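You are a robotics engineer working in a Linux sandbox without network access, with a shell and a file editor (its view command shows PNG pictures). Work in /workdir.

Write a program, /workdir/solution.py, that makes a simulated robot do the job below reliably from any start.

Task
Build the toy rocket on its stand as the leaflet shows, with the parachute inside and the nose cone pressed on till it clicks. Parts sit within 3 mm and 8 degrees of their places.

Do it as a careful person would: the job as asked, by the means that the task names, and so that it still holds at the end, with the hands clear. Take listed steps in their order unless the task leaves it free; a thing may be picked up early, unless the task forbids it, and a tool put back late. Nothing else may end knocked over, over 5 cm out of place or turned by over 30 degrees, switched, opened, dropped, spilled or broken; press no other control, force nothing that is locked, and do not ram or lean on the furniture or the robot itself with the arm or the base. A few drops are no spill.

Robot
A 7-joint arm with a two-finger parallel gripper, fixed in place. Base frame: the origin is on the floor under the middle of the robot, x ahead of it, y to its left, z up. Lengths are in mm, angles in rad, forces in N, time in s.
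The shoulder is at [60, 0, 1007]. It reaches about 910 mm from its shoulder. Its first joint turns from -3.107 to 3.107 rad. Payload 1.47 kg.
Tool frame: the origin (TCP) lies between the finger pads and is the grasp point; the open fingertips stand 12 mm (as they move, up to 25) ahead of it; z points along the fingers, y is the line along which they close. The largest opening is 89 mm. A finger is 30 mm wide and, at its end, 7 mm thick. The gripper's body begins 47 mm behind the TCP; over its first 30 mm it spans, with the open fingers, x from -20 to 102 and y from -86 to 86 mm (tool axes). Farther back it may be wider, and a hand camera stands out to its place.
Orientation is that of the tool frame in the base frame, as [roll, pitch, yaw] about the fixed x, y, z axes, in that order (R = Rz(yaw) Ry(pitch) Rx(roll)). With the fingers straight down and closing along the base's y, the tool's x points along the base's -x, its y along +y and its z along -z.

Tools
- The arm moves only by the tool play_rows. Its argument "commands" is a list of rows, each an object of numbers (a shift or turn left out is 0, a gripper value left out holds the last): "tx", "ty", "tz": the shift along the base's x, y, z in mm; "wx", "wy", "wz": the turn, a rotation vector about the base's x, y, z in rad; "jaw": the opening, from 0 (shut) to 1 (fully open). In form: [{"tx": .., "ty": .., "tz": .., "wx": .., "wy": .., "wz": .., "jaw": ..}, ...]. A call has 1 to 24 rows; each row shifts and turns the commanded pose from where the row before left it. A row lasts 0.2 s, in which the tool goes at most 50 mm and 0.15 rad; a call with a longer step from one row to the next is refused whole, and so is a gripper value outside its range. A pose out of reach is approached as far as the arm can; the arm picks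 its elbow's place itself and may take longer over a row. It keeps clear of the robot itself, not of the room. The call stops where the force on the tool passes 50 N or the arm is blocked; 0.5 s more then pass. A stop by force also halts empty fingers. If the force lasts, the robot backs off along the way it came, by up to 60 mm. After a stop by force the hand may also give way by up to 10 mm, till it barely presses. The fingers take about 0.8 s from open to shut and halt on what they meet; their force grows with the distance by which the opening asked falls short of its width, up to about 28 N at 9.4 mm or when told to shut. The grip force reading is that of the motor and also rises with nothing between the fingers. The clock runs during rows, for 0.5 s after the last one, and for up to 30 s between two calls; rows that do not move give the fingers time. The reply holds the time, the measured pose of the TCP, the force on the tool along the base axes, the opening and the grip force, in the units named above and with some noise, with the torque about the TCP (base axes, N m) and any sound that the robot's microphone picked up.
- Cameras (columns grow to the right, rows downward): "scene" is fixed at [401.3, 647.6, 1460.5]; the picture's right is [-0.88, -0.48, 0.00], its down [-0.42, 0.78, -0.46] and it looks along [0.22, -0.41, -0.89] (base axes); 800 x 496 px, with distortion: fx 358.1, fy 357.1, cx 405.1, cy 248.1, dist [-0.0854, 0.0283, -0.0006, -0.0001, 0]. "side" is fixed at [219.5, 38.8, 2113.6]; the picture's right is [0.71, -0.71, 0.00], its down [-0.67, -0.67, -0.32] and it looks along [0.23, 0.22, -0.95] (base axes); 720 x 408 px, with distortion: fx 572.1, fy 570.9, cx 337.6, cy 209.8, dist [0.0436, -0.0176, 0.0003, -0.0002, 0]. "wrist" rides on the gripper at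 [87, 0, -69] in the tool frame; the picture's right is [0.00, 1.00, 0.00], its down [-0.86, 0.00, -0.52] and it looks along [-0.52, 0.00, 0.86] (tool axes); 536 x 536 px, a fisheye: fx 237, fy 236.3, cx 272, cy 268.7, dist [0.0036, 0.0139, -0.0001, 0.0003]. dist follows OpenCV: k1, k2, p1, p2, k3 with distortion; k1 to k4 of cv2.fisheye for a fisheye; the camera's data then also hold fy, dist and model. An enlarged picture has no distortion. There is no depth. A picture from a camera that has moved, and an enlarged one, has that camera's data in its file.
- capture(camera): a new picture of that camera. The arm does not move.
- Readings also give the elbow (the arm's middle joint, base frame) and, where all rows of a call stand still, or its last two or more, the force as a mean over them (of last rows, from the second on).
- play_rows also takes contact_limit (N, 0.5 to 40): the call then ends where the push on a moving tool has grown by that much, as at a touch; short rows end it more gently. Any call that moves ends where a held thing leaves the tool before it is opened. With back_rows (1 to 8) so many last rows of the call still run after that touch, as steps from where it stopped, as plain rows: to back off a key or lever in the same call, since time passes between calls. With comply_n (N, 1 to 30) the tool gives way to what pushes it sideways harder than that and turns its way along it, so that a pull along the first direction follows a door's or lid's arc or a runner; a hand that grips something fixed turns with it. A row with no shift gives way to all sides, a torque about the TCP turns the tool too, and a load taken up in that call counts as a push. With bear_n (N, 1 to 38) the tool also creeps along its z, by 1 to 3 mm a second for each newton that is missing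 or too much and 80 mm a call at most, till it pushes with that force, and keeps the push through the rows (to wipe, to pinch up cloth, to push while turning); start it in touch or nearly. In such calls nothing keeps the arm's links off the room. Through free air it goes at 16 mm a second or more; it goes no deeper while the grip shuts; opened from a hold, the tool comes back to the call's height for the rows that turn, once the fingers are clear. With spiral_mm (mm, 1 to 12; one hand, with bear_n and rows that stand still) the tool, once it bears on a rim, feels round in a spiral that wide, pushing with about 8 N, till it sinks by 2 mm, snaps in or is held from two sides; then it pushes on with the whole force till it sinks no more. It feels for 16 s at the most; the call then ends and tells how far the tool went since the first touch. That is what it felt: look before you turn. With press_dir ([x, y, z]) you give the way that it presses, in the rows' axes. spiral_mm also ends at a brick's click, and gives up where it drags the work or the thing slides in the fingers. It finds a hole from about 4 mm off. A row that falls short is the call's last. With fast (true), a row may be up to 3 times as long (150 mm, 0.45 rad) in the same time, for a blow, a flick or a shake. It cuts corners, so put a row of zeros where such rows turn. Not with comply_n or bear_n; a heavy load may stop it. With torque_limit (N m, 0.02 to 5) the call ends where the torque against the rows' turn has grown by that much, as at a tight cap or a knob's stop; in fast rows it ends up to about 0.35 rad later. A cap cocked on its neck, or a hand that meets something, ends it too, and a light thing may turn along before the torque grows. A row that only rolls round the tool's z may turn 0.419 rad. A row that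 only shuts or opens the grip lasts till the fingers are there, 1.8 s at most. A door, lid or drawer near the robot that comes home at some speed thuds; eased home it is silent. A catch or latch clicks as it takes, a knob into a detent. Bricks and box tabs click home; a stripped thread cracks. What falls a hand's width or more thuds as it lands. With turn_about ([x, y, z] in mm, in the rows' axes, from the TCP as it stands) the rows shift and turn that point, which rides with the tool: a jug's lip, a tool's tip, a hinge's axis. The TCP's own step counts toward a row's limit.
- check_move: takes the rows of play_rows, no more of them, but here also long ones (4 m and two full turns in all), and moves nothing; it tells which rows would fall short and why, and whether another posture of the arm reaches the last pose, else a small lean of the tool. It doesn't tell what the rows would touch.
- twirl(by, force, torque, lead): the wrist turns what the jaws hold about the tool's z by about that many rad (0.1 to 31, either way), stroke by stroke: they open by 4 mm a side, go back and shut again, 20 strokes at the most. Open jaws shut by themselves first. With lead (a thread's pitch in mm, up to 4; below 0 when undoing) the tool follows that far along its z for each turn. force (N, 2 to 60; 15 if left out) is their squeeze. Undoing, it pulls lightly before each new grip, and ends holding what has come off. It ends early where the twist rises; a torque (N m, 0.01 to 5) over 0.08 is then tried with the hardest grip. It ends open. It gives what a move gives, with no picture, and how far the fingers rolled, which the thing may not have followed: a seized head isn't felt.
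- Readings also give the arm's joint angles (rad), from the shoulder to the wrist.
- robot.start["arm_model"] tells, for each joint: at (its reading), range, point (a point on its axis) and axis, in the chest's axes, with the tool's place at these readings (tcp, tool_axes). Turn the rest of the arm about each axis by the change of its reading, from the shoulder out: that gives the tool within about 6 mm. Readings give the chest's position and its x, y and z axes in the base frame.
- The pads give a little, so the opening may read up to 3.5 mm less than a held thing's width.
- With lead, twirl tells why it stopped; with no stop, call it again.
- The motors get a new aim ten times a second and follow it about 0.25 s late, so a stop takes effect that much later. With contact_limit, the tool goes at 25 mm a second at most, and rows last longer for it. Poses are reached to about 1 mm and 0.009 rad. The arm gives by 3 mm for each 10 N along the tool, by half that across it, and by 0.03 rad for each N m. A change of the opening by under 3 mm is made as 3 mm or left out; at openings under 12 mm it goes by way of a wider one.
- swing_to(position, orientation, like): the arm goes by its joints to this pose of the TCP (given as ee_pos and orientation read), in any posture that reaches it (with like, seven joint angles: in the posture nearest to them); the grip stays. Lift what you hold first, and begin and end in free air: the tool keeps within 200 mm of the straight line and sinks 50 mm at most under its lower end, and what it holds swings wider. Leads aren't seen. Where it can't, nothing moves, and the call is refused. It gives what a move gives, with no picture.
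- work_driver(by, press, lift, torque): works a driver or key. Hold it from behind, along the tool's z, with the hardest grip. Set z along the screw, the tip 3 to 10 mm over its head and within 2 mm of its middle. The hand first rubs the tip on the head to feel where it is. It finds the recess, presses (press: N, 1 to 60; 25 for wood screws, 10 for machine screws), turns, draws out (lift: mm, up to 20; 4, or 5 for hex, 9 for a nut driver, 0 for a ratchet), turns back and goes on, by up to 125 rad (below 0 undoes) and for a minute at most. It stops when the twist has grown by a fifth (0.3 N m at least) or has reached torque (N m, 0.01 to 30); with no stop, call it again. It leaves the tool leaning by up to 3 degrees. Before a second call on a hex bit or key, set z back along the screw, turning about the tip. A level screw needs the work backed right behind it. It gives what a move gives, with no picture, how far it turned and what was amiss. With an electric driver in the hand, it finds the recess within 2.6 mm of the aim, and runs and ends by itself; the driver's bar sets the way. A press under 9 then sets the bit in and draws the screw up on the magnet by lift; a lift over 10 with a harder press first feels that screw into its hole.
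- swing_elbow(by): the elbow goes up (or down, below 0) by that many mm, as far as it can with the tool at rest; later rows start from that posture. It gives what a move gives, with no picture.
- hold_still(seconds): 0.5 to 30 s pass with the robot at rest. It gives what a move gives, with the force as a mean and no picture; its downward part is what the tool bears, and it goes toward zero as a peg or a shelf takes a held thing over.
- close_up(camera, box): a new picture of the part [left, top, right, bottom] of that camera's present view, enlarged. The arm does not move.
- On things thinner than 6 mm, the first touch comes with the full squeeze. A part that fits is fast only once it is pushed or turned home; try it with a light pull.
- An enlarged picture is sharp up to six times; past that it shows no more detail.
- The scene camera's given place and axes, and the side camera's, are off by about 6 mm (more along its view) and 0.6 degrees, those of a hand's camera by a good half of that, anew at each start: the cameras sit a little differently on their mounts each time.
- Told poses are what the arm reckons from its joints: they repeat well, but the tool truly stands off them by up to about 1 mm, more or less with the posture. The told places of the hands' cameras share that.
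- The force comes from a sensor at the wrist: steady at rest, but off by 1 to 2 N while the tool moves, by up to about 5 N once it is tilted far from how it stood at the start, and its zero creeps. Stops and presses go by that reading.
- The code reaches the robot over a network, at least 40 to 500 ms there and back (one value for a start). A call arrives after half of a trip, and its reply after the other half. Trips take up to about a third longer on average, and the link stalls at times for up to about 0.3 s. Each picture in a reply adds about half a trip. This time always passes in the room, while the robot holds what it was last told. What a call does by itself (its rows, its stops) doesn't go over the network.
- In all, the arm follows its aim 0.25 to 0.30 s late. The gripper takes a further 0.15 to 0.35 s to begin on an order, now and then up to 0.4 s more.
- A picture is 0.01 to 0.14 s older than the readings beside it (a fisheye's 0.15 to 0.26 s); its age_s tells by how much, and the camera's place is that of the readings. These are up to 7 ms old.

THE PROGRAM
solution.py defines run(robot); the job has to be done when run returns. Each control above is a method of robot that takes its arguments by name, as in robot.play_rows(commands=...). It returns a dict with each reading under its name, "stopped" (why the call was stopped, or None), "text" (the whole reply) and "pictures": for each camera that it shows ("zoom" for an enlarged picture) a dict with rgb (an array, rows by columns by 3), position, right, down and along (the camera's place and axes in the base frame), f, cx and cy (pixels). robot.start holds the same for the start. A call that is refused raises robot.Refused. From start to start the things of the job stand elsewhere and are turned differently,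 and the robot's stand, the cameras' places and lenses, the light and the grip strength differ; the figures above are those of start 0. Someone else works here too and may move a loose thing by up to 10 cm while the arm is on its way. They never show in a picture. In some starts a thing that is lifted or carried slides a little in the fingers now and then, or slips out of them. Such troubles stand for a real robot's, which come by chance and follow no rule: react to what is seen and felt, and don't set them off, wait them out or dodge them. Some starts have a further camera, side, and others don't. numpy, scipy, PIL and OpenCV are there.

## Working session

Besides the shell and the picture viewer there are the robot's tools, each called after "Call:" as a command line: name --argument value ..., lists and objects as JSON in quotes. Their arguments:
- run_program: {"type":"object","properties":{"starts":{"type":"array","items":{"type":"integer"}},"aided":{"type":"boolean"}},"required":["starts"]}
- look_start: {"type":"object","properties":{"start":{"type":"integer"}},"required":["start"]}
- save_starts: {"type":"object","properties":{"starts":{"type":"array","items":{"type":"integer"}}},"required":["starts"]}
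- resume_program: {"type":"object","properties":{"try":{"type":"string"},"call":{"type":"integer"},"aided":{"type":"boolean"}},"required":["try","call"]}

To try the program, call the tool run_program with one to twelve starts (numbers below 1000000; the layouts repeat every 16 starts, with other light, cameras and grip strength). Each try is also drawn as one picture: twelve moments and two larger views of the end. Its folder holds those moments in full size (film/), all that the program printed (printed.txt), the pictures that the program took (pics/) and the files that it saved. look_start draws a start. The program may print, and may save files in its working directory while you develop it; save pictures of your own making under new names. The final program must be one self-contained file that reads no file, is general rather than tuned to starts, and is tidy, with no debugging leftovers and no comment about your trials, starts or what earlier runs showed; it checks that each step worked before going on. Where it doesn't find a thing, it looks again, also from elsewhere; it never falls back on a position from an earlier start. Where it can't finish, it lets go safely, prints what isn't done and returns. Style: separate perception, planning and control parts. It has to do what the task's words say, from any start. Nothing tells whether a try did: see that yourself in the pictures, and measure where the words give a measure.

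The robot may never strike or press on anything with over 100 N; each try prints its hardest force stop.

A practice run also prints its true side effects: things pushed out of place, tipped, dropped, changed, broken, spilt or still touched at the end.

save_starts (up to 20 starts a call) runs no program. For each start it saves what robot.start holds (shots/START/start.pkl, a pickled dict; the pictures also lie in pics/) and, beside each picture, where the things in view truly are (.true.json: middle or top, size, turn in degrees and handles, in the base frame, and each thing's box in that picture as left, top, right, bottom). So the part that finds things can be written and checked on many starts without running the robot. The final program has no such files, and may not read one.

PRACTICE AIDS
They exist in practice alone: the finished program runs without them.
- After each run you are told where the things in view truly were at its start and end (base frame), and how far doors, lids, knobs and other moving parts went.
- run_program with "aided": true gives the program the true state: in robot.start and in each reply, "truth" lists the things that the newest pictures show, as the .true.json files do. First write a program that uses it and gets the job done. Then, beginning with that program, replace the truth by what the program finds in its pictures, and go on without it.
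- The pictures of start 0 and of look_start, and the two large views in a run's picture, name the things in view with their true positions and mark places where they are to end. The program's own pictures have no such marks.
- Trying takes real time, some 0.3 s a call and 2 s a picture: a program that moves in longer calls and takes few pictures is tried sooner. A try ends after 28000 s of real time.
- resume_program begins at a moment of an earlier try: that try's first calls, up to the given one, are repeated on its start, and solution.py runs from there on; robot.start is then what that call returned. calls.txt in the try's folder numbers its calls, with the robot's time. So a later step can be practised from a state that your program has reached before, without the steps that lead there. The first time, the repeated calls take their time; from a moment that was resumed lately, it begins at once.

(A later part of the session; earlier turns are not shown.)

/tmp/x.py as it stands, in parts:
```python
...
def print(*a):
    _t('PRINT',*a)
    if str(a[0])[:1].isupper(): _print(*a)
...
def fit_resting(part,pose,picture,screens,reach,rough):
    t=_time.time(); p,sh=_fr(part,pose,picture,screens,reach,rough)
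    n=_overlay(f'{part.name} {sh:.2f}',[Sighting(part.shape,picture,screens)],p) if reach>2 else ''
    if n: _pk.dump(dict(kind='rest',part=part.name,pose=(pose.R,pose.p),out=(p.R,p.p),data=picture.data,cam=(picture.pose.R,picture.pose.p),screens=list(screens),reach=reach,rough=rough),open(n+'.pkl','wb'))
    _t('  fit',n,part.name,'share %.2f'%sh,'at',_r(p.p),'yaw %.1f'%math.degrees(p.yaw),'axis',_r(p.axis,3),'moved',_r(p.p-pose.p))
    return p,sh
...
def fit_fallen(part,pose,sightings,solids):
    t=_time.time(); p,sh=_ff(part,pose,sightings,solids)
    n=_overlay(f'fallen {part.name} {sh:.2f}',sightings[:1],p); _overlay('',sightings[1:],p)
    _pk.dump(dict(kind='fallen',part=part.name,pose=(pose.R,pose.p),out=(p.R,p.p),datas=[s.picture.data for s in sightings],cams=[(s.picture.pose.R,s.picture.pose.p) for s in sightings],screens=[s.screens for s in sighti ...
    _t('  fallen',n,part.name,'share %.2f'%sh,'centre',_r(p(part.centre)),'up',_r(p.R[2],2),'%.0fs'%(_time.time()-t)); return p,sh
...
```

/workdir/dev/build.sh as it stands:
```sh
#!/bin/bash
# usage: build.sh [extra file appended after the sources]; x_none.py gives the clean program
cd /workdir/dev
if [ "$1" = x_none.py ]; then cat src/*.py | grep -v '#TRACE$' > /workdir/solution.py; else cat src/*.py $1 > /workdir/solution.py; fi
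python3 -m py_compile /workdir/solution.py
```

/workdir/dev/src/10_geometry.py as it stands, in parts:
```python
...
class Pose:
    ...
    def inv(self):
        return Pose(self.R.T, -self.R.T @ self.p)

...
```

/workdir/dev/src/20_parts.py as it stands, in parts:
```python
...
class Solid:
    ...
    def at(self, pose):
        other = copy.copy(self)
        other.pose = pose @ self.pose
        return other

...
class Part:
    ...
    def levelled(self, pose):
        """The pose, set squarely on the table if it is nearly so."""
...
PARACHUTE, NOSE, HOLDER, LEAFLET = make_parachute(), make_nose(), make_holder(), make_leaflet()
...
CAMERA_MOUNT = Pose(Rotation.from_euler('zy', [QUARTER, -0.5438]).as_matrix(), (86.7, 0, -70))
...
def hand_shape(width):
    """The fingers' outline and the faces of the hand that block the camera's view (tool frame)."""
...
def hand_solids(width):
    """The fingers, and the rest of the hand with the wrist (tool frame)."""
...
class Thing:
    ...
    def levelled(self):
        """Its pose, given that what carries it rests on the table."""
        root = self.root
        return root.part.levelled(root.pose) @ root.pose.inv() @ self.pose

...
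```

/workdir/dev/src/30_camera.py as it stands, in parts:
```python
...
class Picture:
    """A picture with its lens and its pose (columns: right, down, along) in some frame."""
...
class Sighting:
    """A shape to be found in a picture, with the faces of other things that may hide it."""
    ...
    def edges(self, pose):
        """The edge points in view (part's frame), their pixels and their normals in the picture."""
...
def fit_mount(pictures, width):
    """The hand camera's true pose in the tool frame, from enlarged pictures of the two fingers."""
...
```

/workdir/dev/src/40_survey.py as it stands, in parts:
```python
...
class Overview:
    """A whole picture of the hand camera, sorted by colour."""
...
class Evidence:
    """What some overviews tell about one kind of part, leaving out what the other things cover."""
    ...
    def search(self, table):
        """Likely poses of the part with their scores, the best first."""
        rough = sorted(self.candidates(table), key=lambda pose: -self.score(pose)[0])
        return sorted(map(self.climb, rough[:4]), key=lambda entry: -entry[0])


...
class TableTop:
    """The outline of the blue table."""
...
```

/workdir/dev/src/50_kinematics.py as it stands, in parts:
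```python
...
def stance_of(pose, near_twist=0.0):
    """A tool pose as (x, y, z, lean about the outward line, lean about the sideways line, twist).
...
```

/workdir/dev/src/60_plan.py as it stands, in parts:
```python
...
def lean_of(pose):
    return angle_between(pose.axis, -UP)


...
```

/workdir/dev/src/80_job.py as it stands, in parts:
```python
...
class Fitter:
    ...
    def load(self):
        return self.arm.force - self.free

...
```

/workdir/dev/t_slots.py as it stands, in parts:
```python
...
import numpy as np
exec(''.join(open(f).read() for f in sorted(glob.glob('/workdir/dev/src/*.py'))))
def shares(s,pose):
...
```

View /workdir/view/m.png

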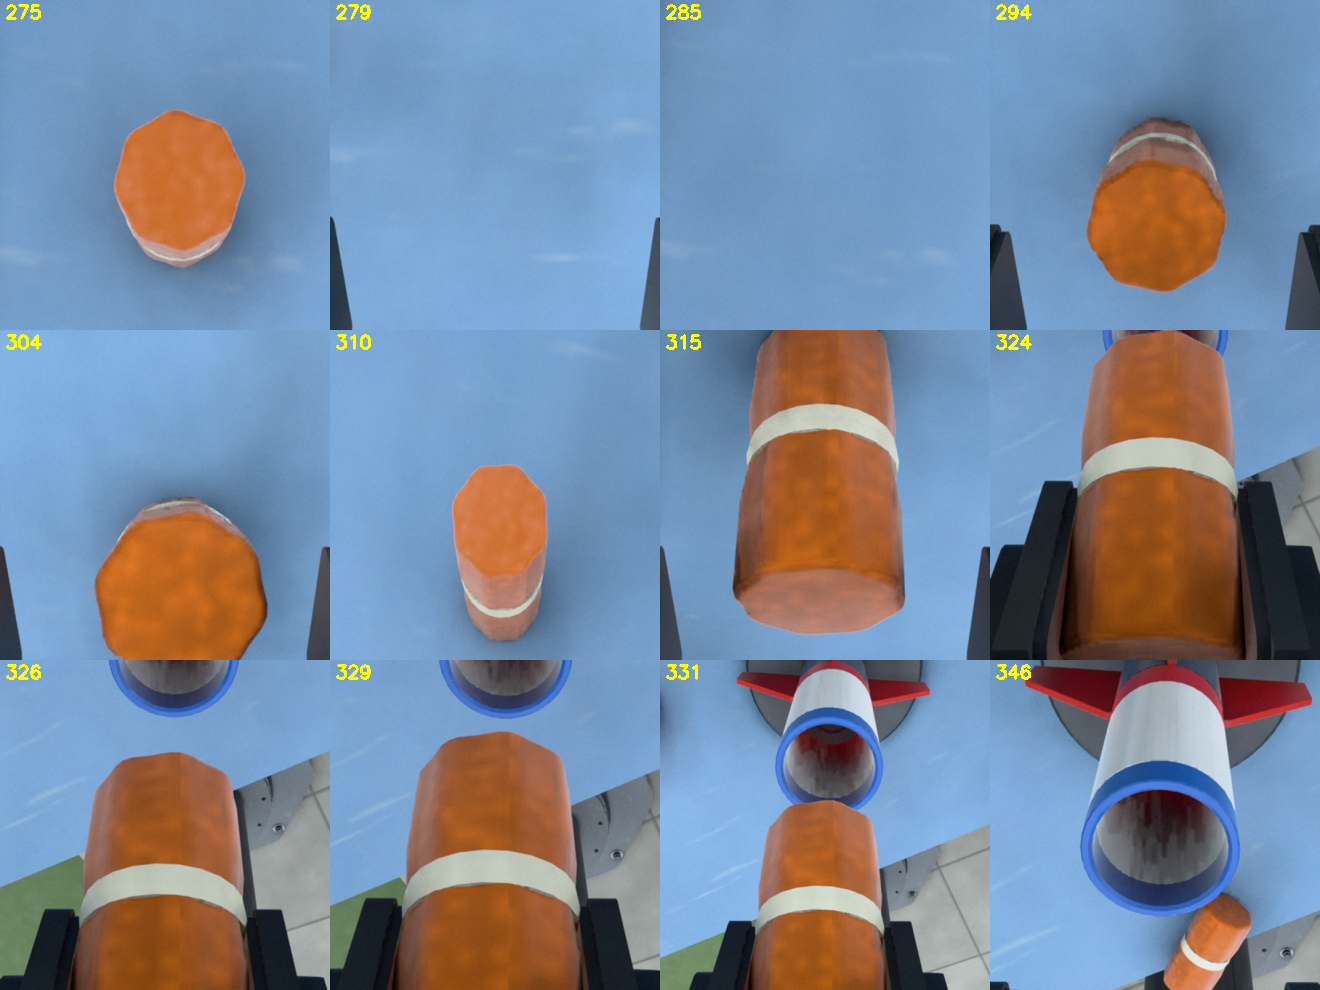

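```bash
cd /workdir/dev && bash build.sh x_dbg.py && grep -n "def height_over_seat" -A22 src/80_job.py && cat src/30_camera.py
```

```text
299:    def height_over_seat(self, thing):
300-        """How far above its seat a fitted part stands, or None if it is not seen there."""
301-        seat, depth = thing.base.pose @ thing.place, FITTINGS[thing.part].depth
302-        skin = seat(thing.part.skin)
303-        picture, tool = self.eyes.close(np.vstack([skin, skin + UP * (thing.pose.p[2] - seat.p[2])]), 8)
304-        height, share = fit_height(thing.part, seat, depth, picture, self.screens(tool, thing))
305-        if share < 0.45:
306-            return None
307-        thing.pose = raised(seat, height if height > 4 else 0)
308-        return height
309-
310-
311-# ======================================================================================
312-# The job: handling
313-# ======================================================================================
314-
315-GIVE = 0.15         # mm by which the arm yields to a newton across the tool
316-
317-
318-class Fitter:
319-    """Picks parts up, and fits them by feel."""
320-
321-    def __init__(self, scout):


# ======================================================================================
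# Perception: pictures and edge fitting
# ======================================================================================

class Picture:
    """A picture with its lens and its pose (columns: right, down, along) in some frame."""

    def __init__(self, data, pose=None):
        self.data = data
        self.rgb = np.asarray(data['rgb'])
        if pose is None:
            axes = np.array([data['right'], data['down'], data['along']], float).T
            pose = Pose(Rotation.from_matrix(axes).as_matrix(), data['position'])
        self.pose = pose
        self.focal = np.array([data['f'], data.get('fy', data['f'])], float)
        self.centre = np.array([data['cx'], data['cy']], float)
        self.fisheye = data['dist'] if data.get('model') == 'fisheye' else None
        self.cache = {}

    def seen_in(self, frame):
        """The same picture, with its pose given in another frame."""
        other = Picture(self.data, frame.inv() @ self.pose)
        other.cache = self.cache
        return other

    def project(self, points):
        q = (np.asarray(points, float) - self.pose.p) @ self.pose.R
        xy, depth = q[..., :2], q[..., 2:]
        if self.fisheye is None:
            flat, valid = xy / np.maximum(depth, 1e-3), depth > 1.0
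        else:
            r = np.maximum(np.linalg.norm(xy, axis=-1, keepdims=True), 1e-9)
            t = np.arctan2(r, depth)
            flat, valid = xy / r * t * (1 + sum(k * t ** (2 * i + 2) for i, k in enumerate(self.fisheye))), t < 1.1
        return np.where(valid, flat * self.focal + self.centre, -1e4)

    def scale(self, point):
        """Pixels to the millimetre at a point."""
        return self.focal[0] / np.linalg.norm(point - self.pose.p)

    def shows(self, pixels, margin=2):
        size = np.array(self.rgb.shape[1::-1])
        return ((pixels >= margin) & (pixels <= size - 1 - margin)).all(-1)

    def tones(self):
        """The picture with its dark tones stretched, so that edges in shadow count too."""
        if 'tones' not in self.cache:
            smooth = cv2.GaussianBlur(self.rgb.astype(np.float32), (0, 0), 0.9)
            self.cache['tones'] = 8 * (smooth + 8) ** 0.62
        return self.cache['tones']

    def colours(self):
        if 'colours' not in self.cache:
            self.cache['colours'] = colour_maps(self.rgb)
        return self.cache['colours']

    def edge_maps(self, blur):
        """Edge strength (0 to 1) for eight directions of the normal, spread by `blur` pixels."""
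        if blur not in self.cache:
            gx, gy = (cv2.Sobel(self.tones(), cv2.CV_32F, *d, scale=1 / 8) for d in ((1, 0), (0, 1)))
            xx, xy, yy = (gx * gx).sum(2), (gx * gy).sum(2), (gy * gy).sum(2)
            disc = cv2.getStructuringElement(cv2.MORPH_ELLIPSE, (2 * blur + 1,) * 2)
            maps = []
            for a in np.arange(8) * math.pi / 8:
                c, s = math.cos(a), math.sin(a)
                across = np.sqrt(np.maximum(c * c * xx + 2 * c * s * xy + s * s * yy, 0))
                along = np.sqrt(np.maximum(s * s * xx - 2 * c * s * xy + c * c * yy, 0))
                strength = np.maximum(across - 1.3 * along - 0.8, 0)
                strength = cv2.dilate(strength / (strength + 3.0), disc)
                maps.append(cv2.GaussianBlur(strength, (0, 0), 0.6 * blur + 0.3))
            self.cache[blur] = np.array(maps, np.float32)
        return self.cache[blur]


class Sighting:
    """A shape to be found in a picture, with the faces of other things that may hide it."""

    def __init__(self, shape, picture, screens=()):
        self.shape, self.picture = shape, picture
        self.screens = np.concatenate([np.zeros((0, 3, 3)), *screens])

    def edges(self, pose):
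        """The edge points in view (part's frame), their pixels and their normals in the picture."""
        eye = pose.inv()(self.picture.pose.p)
        points, tangents = self.shape.outline(eye)
        pixels = self.picture.project(pose(points))
        keep = self.picture.shows(pixels, 5) & (np.abs((unit(points - eye) * tangents).sum(1)) < 0.985)
        keep[keep] = ~hidden(eye, points[keep], self.shape.faces)
        keep[keep] = ~hidden(self.picture.pose.p, pose(points[keep]), self.screens)
        along = unit(self.picture.project(pose(points[keep] + 0.1 * tangents[keep])) - pixels[keep])
        return points[keep], pixels[keep], np.c_[-along[:, 1], along[:, 0]]

    def cover(self, pose, colour, strict=False):
        """By how many pixels more of the shape's face in view has the colour named than lacks it.

        A face seen at a glancing angle mirrors what is around it; unless `strict`, its lack of colour counts less.
        """
        picture, faces = self.picture, pose(self.shape.faces)
        blends = np.array([c for c in itertools.product(range(1, 8), repeat=3) if sum(c) == 9]) / 9
        rays = faces.mean(1) - picture.pose.p
        normals = np.cross(faces[:, 1] - faces[:, 0], faces[:, 2] - faces[:, 0])
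        areas = np.abs((normals * unit(rays)).sum(1)) / (rays ** 2).sum(1) * picture.focal[0] ** 2 / 2 / len(blends)
        weights = np.clip(2 * (unit(normals) * unit(rays)).sum(1) ** 2, strict, 1)
        points = (blends @ faces).reshape(-1, 3)
        pixels = picture.project(points)
        keep = picture.shows(pixels) & ~hidden(picture.pose.p, points, np.concatenate([faces, self.screens]))
        face, (u, v) = np.flatnonzero(keep) // len(blends), pixels[keep].round().astype(int).T
        has = picture.colours()[colour][v, u]
        return float((has - (1 - has) * weights[face]) @ areas[face])

    def measure(self, pixels, normals, reach):
        """For each edge point: the offset (pixels) to the likeliest edge nearby, and its weight."""
        steps = np.arange(-math.ceil(reach) - 1, math.ceil(reach) + 1.01, 0.5)
        along = np.c_[normals[:, 1], -normals[:, 0]]
        profile = 0
        for side in (-2, 0, 2):
            grid = (pixels + side * along)[:, None] + steps[None, :, None] * normals[:, None]
            profile = profile + cv2.remap(self.picture.tones(), grid.astype(np.float32), None,
                                          cv2.INTER_LINEAR, borderMode=cv2.BORDER_REPLICATE) / 3
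        slope = np.linalg.norm(profile[:, 2:] - profile[:, :-2], axis=2)
        before, here, after, steps = slope[:, :-2], slope[:, 1:-1], slope[:, 2:], steps[2:-2]
        worth = np.maximum(here - 1.2, 0)
        worth = worth / (worth + 4.0) * ((here >= before) & (here > after))
        best = np.argmax(worth * np.exp(-(steps / reach) ** 2), axis=1)
        rows = np.arange(len(best))
        b, h, a = before[rows, best], here[rows, best], after[rows, best]
        fine = np.clip(0.25 * (b - a) / np.minimum(b - 2 * h + a, -1e-6), -0.25, 0.25)
        return steps[best] + fine, worth[rows, best]


def edge_scores(sightings, pose, shifts, blur):
    """How well the shape's edges lie on the pictures' edges, for each of many shifts of its pose."""
    total, count = np.zeros(len(shifts)), 0
    for sighting in sightings:
        points, _, normals = sighting.edges(pose)
        thin = slice(None, None, max(1, len(points) // 160))
        points, normals = points[thin], normals[thin]
        pixels = sighting.picture.project(pose(points) + shifts[:, None])
        maps = sighting.picture.edge_maps(blur)
        direction = np.round(np.arctan2(normals[:, 1], normals[:, 0]) / (math.pi / 8)).astype(int) % 8
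        u, v = np.clip(np.round(pixels), 0, [maps.shape[2] - 1, maps.shape[1] - 1]).astype(int).transpose(2, 0, 1)
        total += (maps[direction, v, u] * sighting.picture.shows(pixels)).sum(1)
        count += len(points)
    return total / max(count, 20)


def best_matches(sightings, poses, reach, directions):
    """The poses, each shifted by up to `reach` mm along the directions to fit best; the best first."""
    step = max(6 / sightings[0].picture.scale(poses[0].p), reach / 14)
    ticks = np.arange(-round(reach / step), round(reach / step) + 1) * step
    shifts = np.stack(np.meshgrid(*[ticks] * len(directions)), -1).reshape(-1, len(directions)) @ np.array(directions)
    scores = np.array([edge_scores(sightings, pose, shifts, 3) for pose in poses])
    return [poses[k].shifted(shifts[np.argmax(scores[k])]) for k in np.argsort(-scores.max(1))]


def fit_pose(sightings, likely, pivot, spread, reaches=(9, 6, 4, 3, 2.5, 2, 2), start=None):
    """Moves a pose, from `start` or else from `likely`, till the shape's edges lie on the pictures' edges.

    `spread` says how far it is apt to be from `likely`: along the axes of the frame `pivot` (mm), and
    about them (rad). Returns the pose and the share of the edge points that lie on an edge.
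    """
    stiffness = np.diag(1 / np.asarray(spread, float) ** 2)
    pose, local, share = start or likely, pivot.inv() @ likely, 0.0
    shift = pivot.inv() @ pose @ local.inv()
    moved = np.r_[shift.p, turn_vector(shift.R)]
    blur = sightings[0].shape.roughness * sightings[0].picture.scale(likely.p)
    for reach in np.add(reaches, blur):
        rows, offsets, weights = [], [], []
        for sighting in sightings:
            points, pixels, normals = sighting.edges(pose)
            if len(points) < 3:
                continue
            offset, weight = sighting.measure(pixels, normals, reach)
            placed = pose(points)
            slope = np.stack([((sighting.picture.project(placed + 0.05 * e) - pixels) * normals).sum(1) / 0.05
                              for e in np.eye(3)], 1)
            rows.append(np.c_[slope @ pivot.R, np.cross(placed - pivot(moved[:3]), slope) @ pivot.R])
            offsets.append(offset)
            weights.append(weight)
        if sum(map(len, rows)) < 15:
            return pose, 0.0
        rows, offsets, weights = np.vstack(rows), np.concatenate(offsets), np.concatenate(weights)
        step = np.zeros(6)
        for scale in (reach, reach / 2, reach / 3, reach / 3):
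            w = 0.2 / (1 + blur ** 2 / 4) * weights / (1 + ((offsets - rows @ step) / scale) ** 2) ** 2
            step = np.linalg.solve(rows.T @ (rows * w[:, None]) + stiffness,
                                   rows.T @ (w * offsets) - stiffness @ moved)
        moved = np.r_[moved[:3] + step[:3], turn_vector(turn(step[3:]) @ turn(moved[3:]))]
        pose = pivot @ Pose(turn(moved[3:]), moved[:3]) @ local
        share = float(np.mean((np.abs(offsets - rows @ step) < 1.3 + blur) & (weights > 0.1)))
    return pose, share


def fit_mount(pictures, width):
    """The hand camera's true pose in the tool frame, from enlarged pictures of the two fingers."""
    sightings = [Sighting(hand_shape(width), Picture(picture.data, CAMERA_MOUNT)) for picture in pictures]
    guesses = [Pose(None, CAMERA_MOUNT.axis * depth) for depth in range(-9, 10, 3)]
    guesses = best_matches(sightings, guesses, 11, CAMERA_MOUNT.R.T[:2])[:3]
    fits = [fit_pose(sightings, guess, CAMERA_MOUNT, [4, 4, 4, 0.007, 0.007, 0.007], (16, 12, 9, 6, 4, 3, 2.5, 2, 2))
            for guess in guesses]
    hand, share = max(fits, key=second)
    return hand.inv() @ CAMERA_MOUNT, share
```

Call:
run_program --starts '[57,56,61]'

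```text
start 57: the program ran to its end; ended at 507 s after 316 calls; force stops 0; side effects: none; picture: runs/031_start57/film.png
truly, at the start (base frame, mm): rocket stand middle [598.0, 228.0, 768.0], turned -166.0 degrees; tail section middle [311.0, 374.0, 776.0], turned 8.0 degrees; rocket fin middle [722.0, 44.0, 778.0], turned -60.0 degrees; rocket fin middle [777.0, 76.0, 778.0], turned -60.0 degrees; rocket fin middle [763.0, -29.0, 778.0], turned -60.0 degrees; rocket fin middle [819.0, 3.0, 778.0], turned -60.0 degrees; body tube middle [357.0, 438.0, 787.0], turned -126.0 degrees; rolled parachute middle [492.0, 553.0, 771.0], turned 12.0 degrees; nose cone middle [511.0, 361.0, 759.0], turned -85.0 degrees
truly, at the end (base frame, mm): rocket stand middle [598.0, 228.0, 768.0], turned -166.0 degrees; tail section middle [598.0, 228.0, 802.0], turned 14.0 degrees; rocket fin middle [633.0, 237.0, 796.0], turned 14.0 degrees; rocket fin middle [607.0, 193.0, 795.0], turned -76.0 degrees; rocket fin middle [589.0, 263.0, 795.0], turned 104.0 degrees; rocket fin middle [563.0, 219.0, 795.0], turned -166.0 degrees; body tube middle [598.0, 228.0, 869.0], turned -157.0 degrees; rolled parachute middle [596.0, 227.0, 871.0], turned -5.0 degrees; nose cone middle [598.0, 228.0, 942.0], turned -136.0 degrees
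The rocket is built.

start 56: the program ran to its end; ended at 657 s after 386 calls; force stops 0; side effects: none; picture: runs/031_start56/film.png
truly, at the start (base frame, mm): rocket stand middle [653.0, 223.0, 768.0], turned -50.0 degrees; tail section middle [552.0, 112.0, 776.0], turned 66.0 degrees; rocket fin middle [641.0, -9.0, 778.0], turned -65.0 degrees; rocket fin middle [699.0, 18.0, 778.0], turned -65.0 degrees; rocket fin middle [676.0, -85.0, 778.0], turned -65.0 degrees; rocket fin middle [734.0, -58.0, 778.0], turned -65.0 degrees; body tube middle [553.0, 378.0, 787.0], turned 175.0 degrees; rolled parachute middle [315.0, 397.0, 771.0], turned -139.0 degrees; nose cone middle [383.0, 253.0, 759.0], turned -44.0 degrees; fin holder middle [687.0, -33.0, 752.0], turned -65.0 degrees
truly, at the end (base frame, mm): rocket stand middle [653.0, 223.0, 768.0], turned -50.0 degrees; tail section middle [653.0, 223.0, 802.0], turned 41.0 degrees; rocket fin middle [680.0, 247.0, 795.0], turned 41.0 degrees; rocket fin middle [629.0, 250.0, 795.0], turned 131.0 degrees; rocket fin middle [676.0, 196.0, 795.0], turned -49.0 degrees; rocket fin middle [626.0, 199.0, 795.0], turned -139.0 degrees; body tube middle [653.0, 223.0, 869.0], turned 157.0 degrees; rolled parachute middle [655.0, 222.0, 871.0], turned -171.0 degrees; nose cone middle [653.0, 223.0, 942.0], turned -139.0 degrees; fin holder middle [686.0, -33.0, 752.0], turned -65.0 degrees
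Trying again: the fin has slid in the fingers
The rocket is built.

start 61: the program ran to its end; ended at 925 s after 509 calls; force stops 0; side effects: none; picture: runs/031_start61/film.png
truly, at the start (base frame, mm): rocket stand middle [488.0, 422.0, 768.0], turned -36.0 degrees; tail section middle [543.0, 124.0, 776.0], turned -52.0 degrees; rocket fin middle [700.0, 63.0, 778.0], turned -7.0 degrees; rocket fin middle [708.0, 126.0, 778.0], turned -7.0 degrees; rocket fin middle [783.0, 52.0, 778.0], turned -7.0 degrees; rocket fin middle [792.0, 115.0, 778.0], turned -7.0 degrees; body tube middle [554.0, 237.0, 787.0], turned -1.0 degrees; rolled parachute middle [359.0, 393.0, 771.0], turned -137.0 degrees; nose cone middle [651.0, 369.0, 760.0], turned -83.0 degrees; fin holder middle [745.0, 89.0, 752.0], turned -7.0 degrees
truly, at the end (base frame, mm): rocket stand middle [488.0, 422.0, 768.0], turned -36.0 degrees; tail section middle [488.0, 422.0, 802.0], turned -36.0 degrees; rocket fin middle [518.0, 401.0, 795.0], turned -36.0 degrees; rocket fin middle [459.0, 444.0, 795.0], turned 144.0 degrees; rocket fin middle [510.0, 451.0, 795.0], turned 54.0 degrees; rocket fin middle [467.0, 393.0, 795.0], turned -126.0 degrees; body tube middle [488.0, 422.0, 869.0], turned 8.0 degrees; rolled parachute middle [489.0, 424.0, 871.0], turned -155.0 degrees; nose cone middle [488.0, 422.0, 942.0], turned 178.0 degrees
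Trying again: the tail section slipped out of the fingers
Trying again: the fin slipped out of the fingers
Trying again: the fin has slid in the fingers
Trying again: the fin slipped out of the fingers
The rocket is built.
```

```bash
cd /workdir/dev && grep -n "class Eyes" -A62 src/70_arm.py; grep -n "PARACHUTE =" -B1 -A8 src/20_parts.py; grep -n "^class Shape" -A48 src/*.py | cut -d- -f3- ; cat ../runs/030_start57/pics/294_zoom.json; ls ../runs/030_start57/pics | head -20 | tr '\n' ' '
```

```text
130:class Eyes:
131-    """Takes pictures and gives them their best known pose in the base frame."""
132-
133-    def __init__(self, robot, arm):
134-        self.robot, self.arm = robot, arm
135-        self.lens = robot.start['pictures']['wrist']
136-        self.mount = CAMERA_MOUNT
137-        self.calibrated = False
138-        self.offsets = []
139-
140-    def _posed(self, data):
141-        """The hand camera's picture, and the tool's pose when it was taken."""
142-        tool = Picture(data).pose @ CAMERA_MOUNT.inv()
143-        self.offsets = self.offsets[-11:] + [self.arm.pose.p - tool.p]
144-        tool = tool.shifted(np.median(self.offsets, axis=0))
145-        return Picture(data, tool @ self.mount), tool
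146-
147-    def whole(self):
148-        return self._posed(self.robot.capture(camera='wrist')['pictures']['wrist'])[0]
149-
150-    def calibrate(self):
151-        """Measures how the camera sits on the hand, by the open fingers, unless that is done."""
152-        if self.calibrated:
153-            return
154-        finger = np.array([[15, 52, 10], [-15, 44, 10], [-15, 44, -22], [8, 58, -24]])
155-        pictures = [self.close(self.arm.pose(finger * [1, side, 1]), 12)[0] for side in (-1, 1)]
156-        mount, share = fit_mount(pictures, self.arm.width)
157-        if share > 0.6:
158-            self.mount, self.calibrated = mount, share > 0.8
159-
160-    def close(self, points, margin):
161-        """An enlarged picture of these points (base frame) and of `margin` mm around them."""
162-        view = Picture(self.lens, self.arm.pose @ self.mount)
163-        pixels = view.project(points)
164-        pixels = pixels[view.shows(pixels)]
165-        if not len(pixels):
166-            raise Trouble('the hand camera does not show the place')
167-        pad = margin * view.scale(np.mean(points, axis=0))
168-        middle = (pixels.min(0) + pixels.max(0)) / 2
169-        half = max((pixels.max(0) - pixels.min(0)).max() / 2 + pad, 45)
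170-        box = np.clip(np.r_[middle - half, middle + half], 0, view.rgb.shape[0] - 1)
171-        return self._posed(self.robot.close_up(camera='wrist', box=box.round().tolist())['pictures']['zoom'])
src/10_geometry.py:95:class Shape:
    """A part as a camera sees it: sharp edges, a turned outline, and faces that hide things."""

    def __init__(self, roughness=0.0):
        self.roughness = roughness      # how far (mm) the true edges may stray from the drawn ones
        self.points = np.zeros((0, 3))
        self.tangents = np.zeros((0, 3))
        self.profile = np.zeros((0, 4))
        self.faces = np.zeros((0, 3, 3))

    def _add(self, points, tangents):
        self.points = np.vstack([self.points, points])
        self.tangents = np.vstack([self.tangents, tangents])
        return self

    def line(self, a, b, step=1.0):
        a, b = np.array(a, float), np.array(b, float)
        count = max(2, int(round(np.linalg.norm(b - a) / step)))
        share = (np.arange(count)[:, None] + 0.5) / count
        return self._add(a + share * (b - a), np.tile(unit(b - a), (count, 1)))

    def chain(self, corners, step=1.0, closed=False):
        corners = list(corners) + ([corners[0]] if closed else [])
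        for a, b in zip(corners, corners[1:]):
            self.line(a, b, step)
        return self

    def ring(self, radius, z, count=72, start=0.0, span=2 * math.pi):
        a = start + span * (np.arange(count) + 0.5) / count
        c, s = np.cos(a), np.sin(a)
        return self._add(np.c_[radius * c, radius * s, z + 0 * a], np.c_[-s, c, 0 * a])

    def flank(self, profile, step=1.5):
        """A turned surface (radius, height; rising) whose outline depends on the view."""
        profile = np.array(profile, float)
        normals = unit(np.diff(profile, axis=0)[:, ::-1] * [1, -1])
        for a, b, normal in zip(profile, profile[1:], normals):
            count = max(1, int(round(np.linalg.norm(b - a) / step)))
            share = (np.arange(count)[:, None] + 0.5) / count
            self.profile = np.vstack([self.profile, np.c_[a + share * (b - a), np.tile(normal, (count, 1))]])
        for corner, below, above in zip(profile[1:], normals, normals[1:]):
            fan = unit(np.linspace(below, above, 14)[1:-1])
            self.profile = np.vstack([self.profile, np.c_[np.tile(corner, (len(fan), 1)), fan]])
        return self

    def _loft(self, low, high):
        low, high = np.array(low, float), np.array(high, float)
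        after_low, after_high = np.roll(low, -1, 0), np.roll(high, -1, 0)
        self.faces = np.concatenate([self.faces, np.stack([low, after_low, high], 1),
{"position": [506.2, 673.0, 929.9], "right": [0.4842, -0.875, -0.0024], "down": [-0.8593, -0.476, 0.187], "along": [-0.1648, -0.0885, -0.9824], "f": 967.8, "cx": 299.5, "cy": 230.2, "age_s": 0.24}000_scene.json 000_scene.png 000_side.json 000_side.png 000_wrist.json 000_wrist.png 003_zoom.json 003_zoom.png 005_zoom.json 005_zoom.png 006_wrist.json 006_wrist.png 008_wrist.json 008_wrist.png 010_wrist.json 010_wrist.png 013_wrist.json 013_wrist.png 016_wrist.json 016_wrist.png 
```

```bash
cd /workdir/dev && grep -n -i "parachute" -A7 src/20_parts.py | head -60; grep -n "def colour_maps" -A32 src/*.py | cut -d- -f3-; grep -n "^class Part" -A45 src/20_parts.py | cut -d- -f2-
```

```text
137:def make_parachute():
138-    shape = Shape(0.5).ring(15.3, 2, 40).ring(14.8, 61.8, 60).ring(16, 28.5, 40).ring(15.7, 33.5, 40)
139-    shape.flank([(15.55, 2), (15.55, 60)], 2.0)
140-    shape.turned_solid([(0, 2), (15.2, 2), (15.2, 60), (14.5, 61.8), (0, 61.8)])
141:    return Part('parachute', shape, [Solid.cylinder(16, 0, 62)], 'orange', 0, [((1, 0, 0), 16)])
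142-
143-
144-def make_nose():
145-    plug = [(16, 0), (17.5, 1.9), (17.5, 12)]
146-    ogive = [(21, 12), (21, 28), (19.6, 41), (16.2, 53.3), (10.4, 65.3), (2.7, 74)]
147-    shape = Shape(0.1).ring(16, 0, 60).ring(21, 12, 72).ring(2.7, 74, 12).flank(plug, 1.0).flank(ogive, 1.0)
148-    shape.turned_solid([(0, 0)] + [(r - 0.1, z) for r, z in plug + ogive] + [(0, 74)])
--
178:PARACHUTE, NOSE, HOLDER, LEAFLET = make_parachute(), make_nose(), make_holder(), make_leaflet()
179-
180-FULL_OPENING = 88.8
181-CAMERA_MOUNT = Pose(Rotation.from_euler('zy', [QUARTER, -0.5438]).as_matrix(), (86.7, 0, -70))
182-
183-
184-def finger_setback(width):
185-    """The fingers swing on links, so their tips draw back as they open."""
src/40_survey.py:11:def colour_maps(rgb):
    """How much each pixel looks like each of the kit's colours, with the blue table as the yardstick."""
    smooth = cv2.GaussianBlur(rgb.astype(np.float32), (0, 0), 0.8) + 4
    red, green, blue = np.log(smooth).transpose(2, 0, 1)
    warm, yellow, light = red - green, green - blue, smooth.max(2)
    table = (warm + yellow < -0.27) & (light > 60)
    if table.mean() > 0.03:
        warm, yellow = warm - np.median(warm[table]) - 0.26, yellow - np.median(yellow[table]) - 0.19
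        light = light / np.median(light[table])
    else:
        light = light / 160
    tint = warm + yellow
    grey = ramp(np.abs(warm) + np.abs(yellow), 0.32, 0.2)
    return {'table': ramp(tint, -0.22, -0.34) * ramp(tint, -1.0, -0.8) * ramp(light, 0.5, 0.68),
            'dark': np.maximum(ramp(light, 0.68, 0.5) * ramp(tint, 0.3, 0.15), grey * ramp(light, 1.0, 0.8)),
            'white': grey * ramp(light, 0.8, 1.0),
            'red': ramp(warm - 0.6 * np.maximum(yellow, 0), 0.3, 0.6),
            'orange': ramp(tint, 0.5, 1.1) * ramp(yellow - 0.4 * warm, -0.05, 0.15),
            'wood': ramp(yellow, 0.12, 0.25) * ramp(tint, 1.4, 1.0)}


def silhouette(picture, solids, grow=0):
    mask = np.zeros(picture.rgb.shape[:2], np.uint8)
    for solid in solids:
        pixels = picture.project(solid.skin(20))
        pixels = pixels[pixels[:, 0] > -1e3].round().astype(np.int32)
        if len(pixels) > 2:
            hull = cv2.convexHull(pixels)
            cv2.fillConvexPoly(mask, hull, 1)
            cv2.polylines(mask, [hull], True, 1, 1 + 2 * grow)
    return mask > 0


53:class Part:
    """A kind of thing: its looks, its bulk, and the ways in which it can rest on the table."""

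    def __init__(self, name, shape, solids, colour, period=0.0, lying=()):
        """`lying` gives, for each way to lie, the direction that points up and the centre's height."""
        self.name, self.shape, self.solids, self.colour = name, shape, solids, colour
        self.period = period        # the turn about its z that leaves it as it was; 0 if round
        self.skin = np.vstack([solid.skin(9.0) for solid in solids])
        self.centre = (self.skin.min(0) + self.skin.max(0)) / 2
        self.height = self.skin[:, 2].max()
        self.corners = np.unique(shape.faces.reshape(-1, 3), axis=0)
        self.rests = [Pose(None, -self.centre * [1, 1, 0])]
        self.rests += [Pose(align(up, UP), UP * height - align(up, UP) @ self.centre) for up, height in lying]

    def distance(self, points):
        return np.min([solid.distance(points) for solid in self.solids], axis=0)

    def levelled(self, pose):
        """The pose, set squarely on the table if it is nearly so."""
        up, centre = pose.R[2], pose(self.centre)
        for rest in self.rests:
            spin = 0 if self.period > QUARTER else bearing(up) - bearing(rest.R[2])
            level, sink = turn(UP * spin) @ rest.R[2], centre[2] - TABLE - rest(self.centre)[2]
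            if angle_between(up, level) < 0.1 and abs(sink) < 4:
                return pose.turned(align(pose.R @ level, UP), centre).shifted(-UP * sink)
        return pose


def make_stand():
    def square(half, z):
        return [(half, half, z), (-half, half, z), (-half, -half, z), (half, -half, z)]
    foot, neck, tip = square(4, 26), square(4, 51.7), square(2.33, 56)
    shape = Shape().ring(60, 12, 100).ring(58, 14, 100).ring(60, 3.7, 60).ring(17, 25.2, 50).ring(16.4, 26, 50)
    for corners in (foot, neck, tip):
        shape.chain(corners, 0.7, closed=True)
    for corners in zip(foot, neck, tip):
        shape.chain(corners)
    shape.prism(foot, neck).prism(neck, tip)
    shape.turned_solid([(0, 0), (60, 0), (60, 12), (58, 14), (17, 14), (17, 25.2), (16.4, 26), (0, 26)])
    solids = [Solid.cylinder(60, 0, 14), Solid.cylinder(17, 14, 26), Solid.cylinder(5, 26, 56)]
    return Part('stand', shape, solids, 'dark', QUARTER)


def make_tail():
    shape, rim, gap = Shape(), 20.93, math.asin(1.75 / 21)
    mouth = [(rim, -1.75), (16.92, -1.75), (16.92, -4.25), (12.05, -4.25),
```

```bash
cd /workdir/dev && cat > rp.py <<'EOF'
import glob,json,sys
import numpy as np
exec(''.join(open(f).read() for f in sorted(glob.glob('/workdir/dev/src/*.py'))))
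class Run:
    def __init__(s,name):
        s.dir=f'/workdir/runs/{name}/pics/'
        z=sorted(glob.glob(s.dir+'*_zoom.png'))[:2]
        s.mount,s.share=fit_mount([Picture(s.data(int(f.split('/')[-1][:3]))) for f in z],88.8)
    def data(s,n):
        f=[f for f in glob.glob(s.dir+f'{n:03d}_*.png') if 'scene' not in f and 'side' not in f][0]
        d=json.load(open(f[:-3]+'json')); d['rgb']=cv2.imread(f)[:,:,::-1].copy(); return d
    def pic(s,n):
        d=s.data(n); tool=Picture(d).pose@CAMERA_MOUNT.inv()
        return Picture(d,tool@s.mount),tool
def r(v,n=1): return np.round(np.asarray(v,float),n).tolist()
TILES=[]
def tile(tag,shape,picture,pose,screens=()):
    im=picture.rgb[:,:,::-1].copy(); _,px,_=Sighting(shape,picture,screens).edges(pose)
    for u in px: cv2.circle(im,(int(u[0]*8),int(u[1]*8)),10,(0,255,0),-1,cv2.LINE_AA,3)
    k=330/max(im.shape[:2]); im=cv2.resize(im,None,fx=k,fy=k,interpolation=cv2.INTER_AREA)
    c=np.zeros((330,330,3),np.uint8); c[:im.shape[0],:im.shape[1]]=im; cv2.putText(c,tag,(5,18),0,0.5,(0,255,255),2); TILES.append(c)
def show():
    ims=TILES+[0*TILES[0]]*(-len(TILES)%4)
    cv2.imwrite('/workdir/view/m.png',np.vstack([np.hstack(ims[i:i+4]) for i in range(0,len(ims),4)]))
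EOF
cat > /tmp/a.py <<'EOF'
exec(open('/workdir/dev/rp.py').read())
R=Run('030_start57'); print(R.share)
for n in (275,279,285,288,290,294,299,304,310,315,324,326,329,331,346):
    p,t=R.pic(n); print(n,r(t.p),'lean %.0f'%math.degrees(lean_of(t)),r(stance_of(t)[3:],2))
p,t=R.pic(286); v=Overview(p,[s.at(t) for s in sum(hand_solids(88.8),[])[:7]])
class T: 
    corners=np.array([[1330,220],[550,1010],[60,550],[900,-300.]])
tb=TableTop([v])
res=Evidence(PARACHUTE,[v],[]).search(tb)
for s,q in res[:3]: print('search %.2f'%s,r(q(PARACHUTE.centre)),r(q.axis,2))
pose=res[0][1]
S=[Sighting(PARACHUTE.shape,R.pic(n)[0],[R.pic(n)[1](hand_shape(88.8).faces)]) for n in (288,290)]
q,sh=fit_fallen(PARACHUTE,pose,S,[]); print('fallen',sh,r(q(PARACHUTE.centre)),r(q.axis,3))
q=PARACHUTE.levelled(q); print(r(q(PARACHUTE.centre)),r(q.axis,3))
for s in S: tile('study',PARACHUTE.shape,s.picture,q)
for n,reach,rough in ((294,5,0),(299,14,1),(304,5,0),(310,14,1),(315,5,0)):
    p,t=R.pic(n); q2,sh=fit_resting(PARACHUTE,q,p,[t(hand_shape(53).faces)],reach,rough); print(n,'%.2f'%sh,r(q2(PARACHUTE.centre)),r(q2.axis,3))
    tile(f'{n} {sh:.2f}',PARACHUTE.shape,p,q2)
    if sh>0.5: q=q2
show()
EOF
python3 /tmp/a.py
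```

```text
1.0
275 [432.8, 481.6, 890.0] lean 17 [0.0, -0.3, -0.0]
279 [488.3, 550.1, 836.1] lean 6 [-0.01, -0.11, -0.13]
285 [432.6, 478.1, 889.5] lean 17 [-0.0, -0.3, 0.0]
288 [436.7, 491.8, 889.7] lean 17 [0.0, -0.3, 0.0]
290 [328.9, 558.0, 890.0] lean 17 [-0.0, -0.3, -0.0]
294 [456.3, 645.7, 834.1] lean 20 [-0.17, -0.31, -0.52]
299 [392.5, 522.6, 890.0] lean 17 [0.0, -0.3, 0.0]
304 [458.4, 645.1, 816.4] lean 33 [-0.08, -0.57, -0.14]
310 [389.1, 525.4, 890.1] lean 17 [-0.0, -0.3, -0.0]
315 [464.5, 648.5, 821.1] lean 21 [-0.04, -0.37, 3.01]
324 [579.3, 221.8, 1027.8] lean 6 [-0.01, -0.1, -0.1]
326 [581.8, 222.8, 1049.2] lean 8 [0.02, 0.14, -0.1]
329 [581.6, 222.9, 1050.1] lean 4 [0.02, 0.06, -0.1]
331 [581.2, 222.8, 1025.3] lean 4 [0.02, 0.06, -0.1]
346 [601.2, 228.2, 1010.6] lean 4 [0.03, 0.06, -0.1]
search 0.57 [470.0, 666.0, 756.0] [-0.23, 0.97, 0.0]
search 0.51 [470.0, 663.0, 771.0] [0.0, 0.0, 1.0]
search 0.23 [515.0, 369.0, 756.0] [-0.47, 0.88, 0.0]
fallen 0.5983379501385041 [468.4, 657.8, 772.5] [0.008, -0.234, 0.972]
[468.4, 657.8, 772.5] [0.008, -0.234, 0.972]
294 0.48 [468.6, 659.1, 772.5] [0.008, -0.234, 0.972]
299 0.52 [469.1, 654.7, 772.6] [0.008, -0.234, 0.972]
304 0.55 [466.2, 654.2, 772.6] [0.008, -0.234, 0.972]
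310 0.58 [469.2, 655.0, 772.6] [0.008, -0.234, 0.972]
315 0.57 [469.6, 653.7, 771.8] [0.008, -0.234, 0.972]
```

View /workdir/view/m.png

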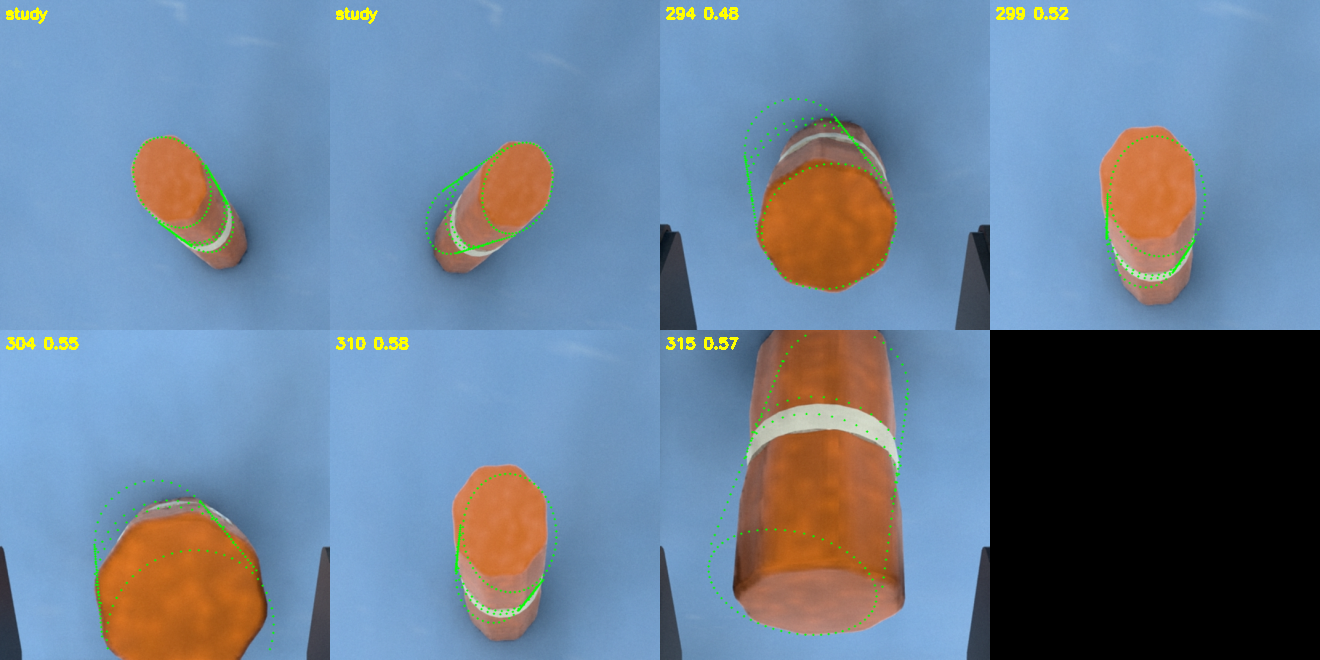

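```bash
cd /workdir/dev && cat > /tmp/b.py <<'EOF'
import glob,re,collections,numpy as np
D=collections.defaultdict(list)
for f in glob.glob('/workdir/runs/02[5789]_start*/trace.txt')+glob.glob('/workdir/runs/031_start*/trace.txt'):
    for l in open(f):
        m=re.match(r'\s+(fit|held|height) (o\d+) ([a-z ]+?) (?:-?[\d.]+ )?share ([\d.]+)',l)
        if m: D[m[1],m[3]].append((float(m[4]),f.split('/')[-2][:-0 or None].replace('_start','_'),m[2]))
for k,v in sorted(D.items()):
    s=np.array([x[0] for x in v]); print(k,len(s),'hist',np.histogram(s,[0,.3,.4,.5,.6,.7,.8,.9,1.01])[0], [x for x in sorted(v) if .4<x[0]<.72][:5] if k[1]!='fin' else '')
EOF
python3 /tmp/b.py; sed -n 70,100p x_dbg.py
```

```text
('fit', 'body tube') 173 hist [  0   0   0   1   1   1  36 134] [(0.5, '027_50', 'o067'), (0.65, '028_13', 'o158')]
('fit', 'fin') 265 hist [ 17  12   3   4   3   6  34 186] 
('fit', 'fin holder') 214 hist [  0   0   0   0   0   0   0 214] []
('fit', 'nose cone') 140 hist [  0   1   0   0   0   0   2 137] []
('fit', 'parachute') 112 hist [ 0  0  0  0  0  1 21 90] [(0.7, '028_13', 'o176')]
('fit', 'stand') 77 hist [ 0  0  0  0  0  0 33 44] []
('fit', 'tail section') 315 hist [ 18   2   1   2   1   6  20 265] [(0.43, '029_9', 'o103'), (0.51, '028_5', 'o011'), (0.57, '029_9', 'o063'), (0.66, '028_9', 'o126'), (0.71, '028_9', 'o123')]
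('height', 'body tube') 29 hist [ 0  0  0  0  0  0 26  3] []
('height', 'fin') 265 hist [  4   2   1   0   2   9  37 210] 
('height', 'nose cone') 59 hist [ 0  0  0  0  0  1  4 54] []
('height', 'parachute') 29 hist [ 0  0  0  0  0  0  5 24] []
('height', 'tail section') 33 hist [ 0  0  0  0  0  0  1 32] []
('held', 'body tube') 62 hist [ 0  0  0  0  0  1 31 30] []
('held', 'fin') 331 hist [  0   1   2   2   2  27 138 159] 
('held', 'nose cone') 58 hist [ 0  0  0  0  0  0  1 57] []
('held', 'parachute') 58 hist [ 0  0  0  0  0  0  0 58] []
('held', 'tail section') 71 hist [ 0  0  0  0  0  1 12 58] []
    if np.abs(self.joints-joints).max()>0.15: _t('  swing wanted',_r(joints),'got',_r(self.joints))
    return r
Arm.swing=_sw2
for _c in (Builder,Fitter,Scout,Mover):
  for _n,_f in list(vars(_c).items()):
    if _n in ('advance','place_stand','secure','fetch','pick','insert','push_home','put_down','inspect','locate','survey','travel','park','study','nudge'):
        def _w(f,n):
            def g(self,*a,**k):
                _t('>>',n,*[(x[0] if isinstance(x,list) and x else x).part.name for x in a if isinstance(x[0] if isinstance(x,list) and x else x,Thing)])
                return f(self,*a,**k)
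            return g
        setattr(_c,_n,_w(_f,_n))

_ff=fit_fallen
def fit_fallen(part,pose,sightings,solids):
    t=_time.time(); p,sh=_ff(part,pose,sightings,solids)
    n=_overlay(f'fallen {part.name} {sh:.2f}',sightings[:1],p); _overlay('',sightings[1:],p)
    _pk.dump(dict(kind='fallen',part=part.name,pose=(pose.R,pose.p),out=(p.R,p.p),datas=[s.picture.data for s in sightings],cams=[(s.picture.pose.R,s.picture.pose.p) for s in sightings],screens=[s.screens for s in sightings],solids=[(s.spans,s.turned,s.pose.R,s.pose.p) for s in solids]),open(n+'.pkl','wb'))
    _t('  fallen',n,part.name,'share %.2f'%sh,'centre',_r(p(part.centre)),'up',_r(p.R[2],2),'%.0fs'%(_time.time()-t)); return p,sh
_pick=Fitter.pick
def _pick2(self,thing,grip):
    _t('  grip',thing.part.name[:4],'E%.0f'%grip.width if grip.by_edges else 'S','%.0f/%.0f'%(math.degrees(lean_of(thing.pose@grip.open)),math.degrees(lean_of(grip.shut))),'r%.0f'%radius(thing.centre))
    return _pick(self,thing,grip)
Fitter.pick=_pick2

_rb=Builder.build
def _rb2(self):
    try: return _rb(self)
    except Trouble: raise
    except Exception: _print(_tb.format_exc()); raise
Builder.build=_rb2
```

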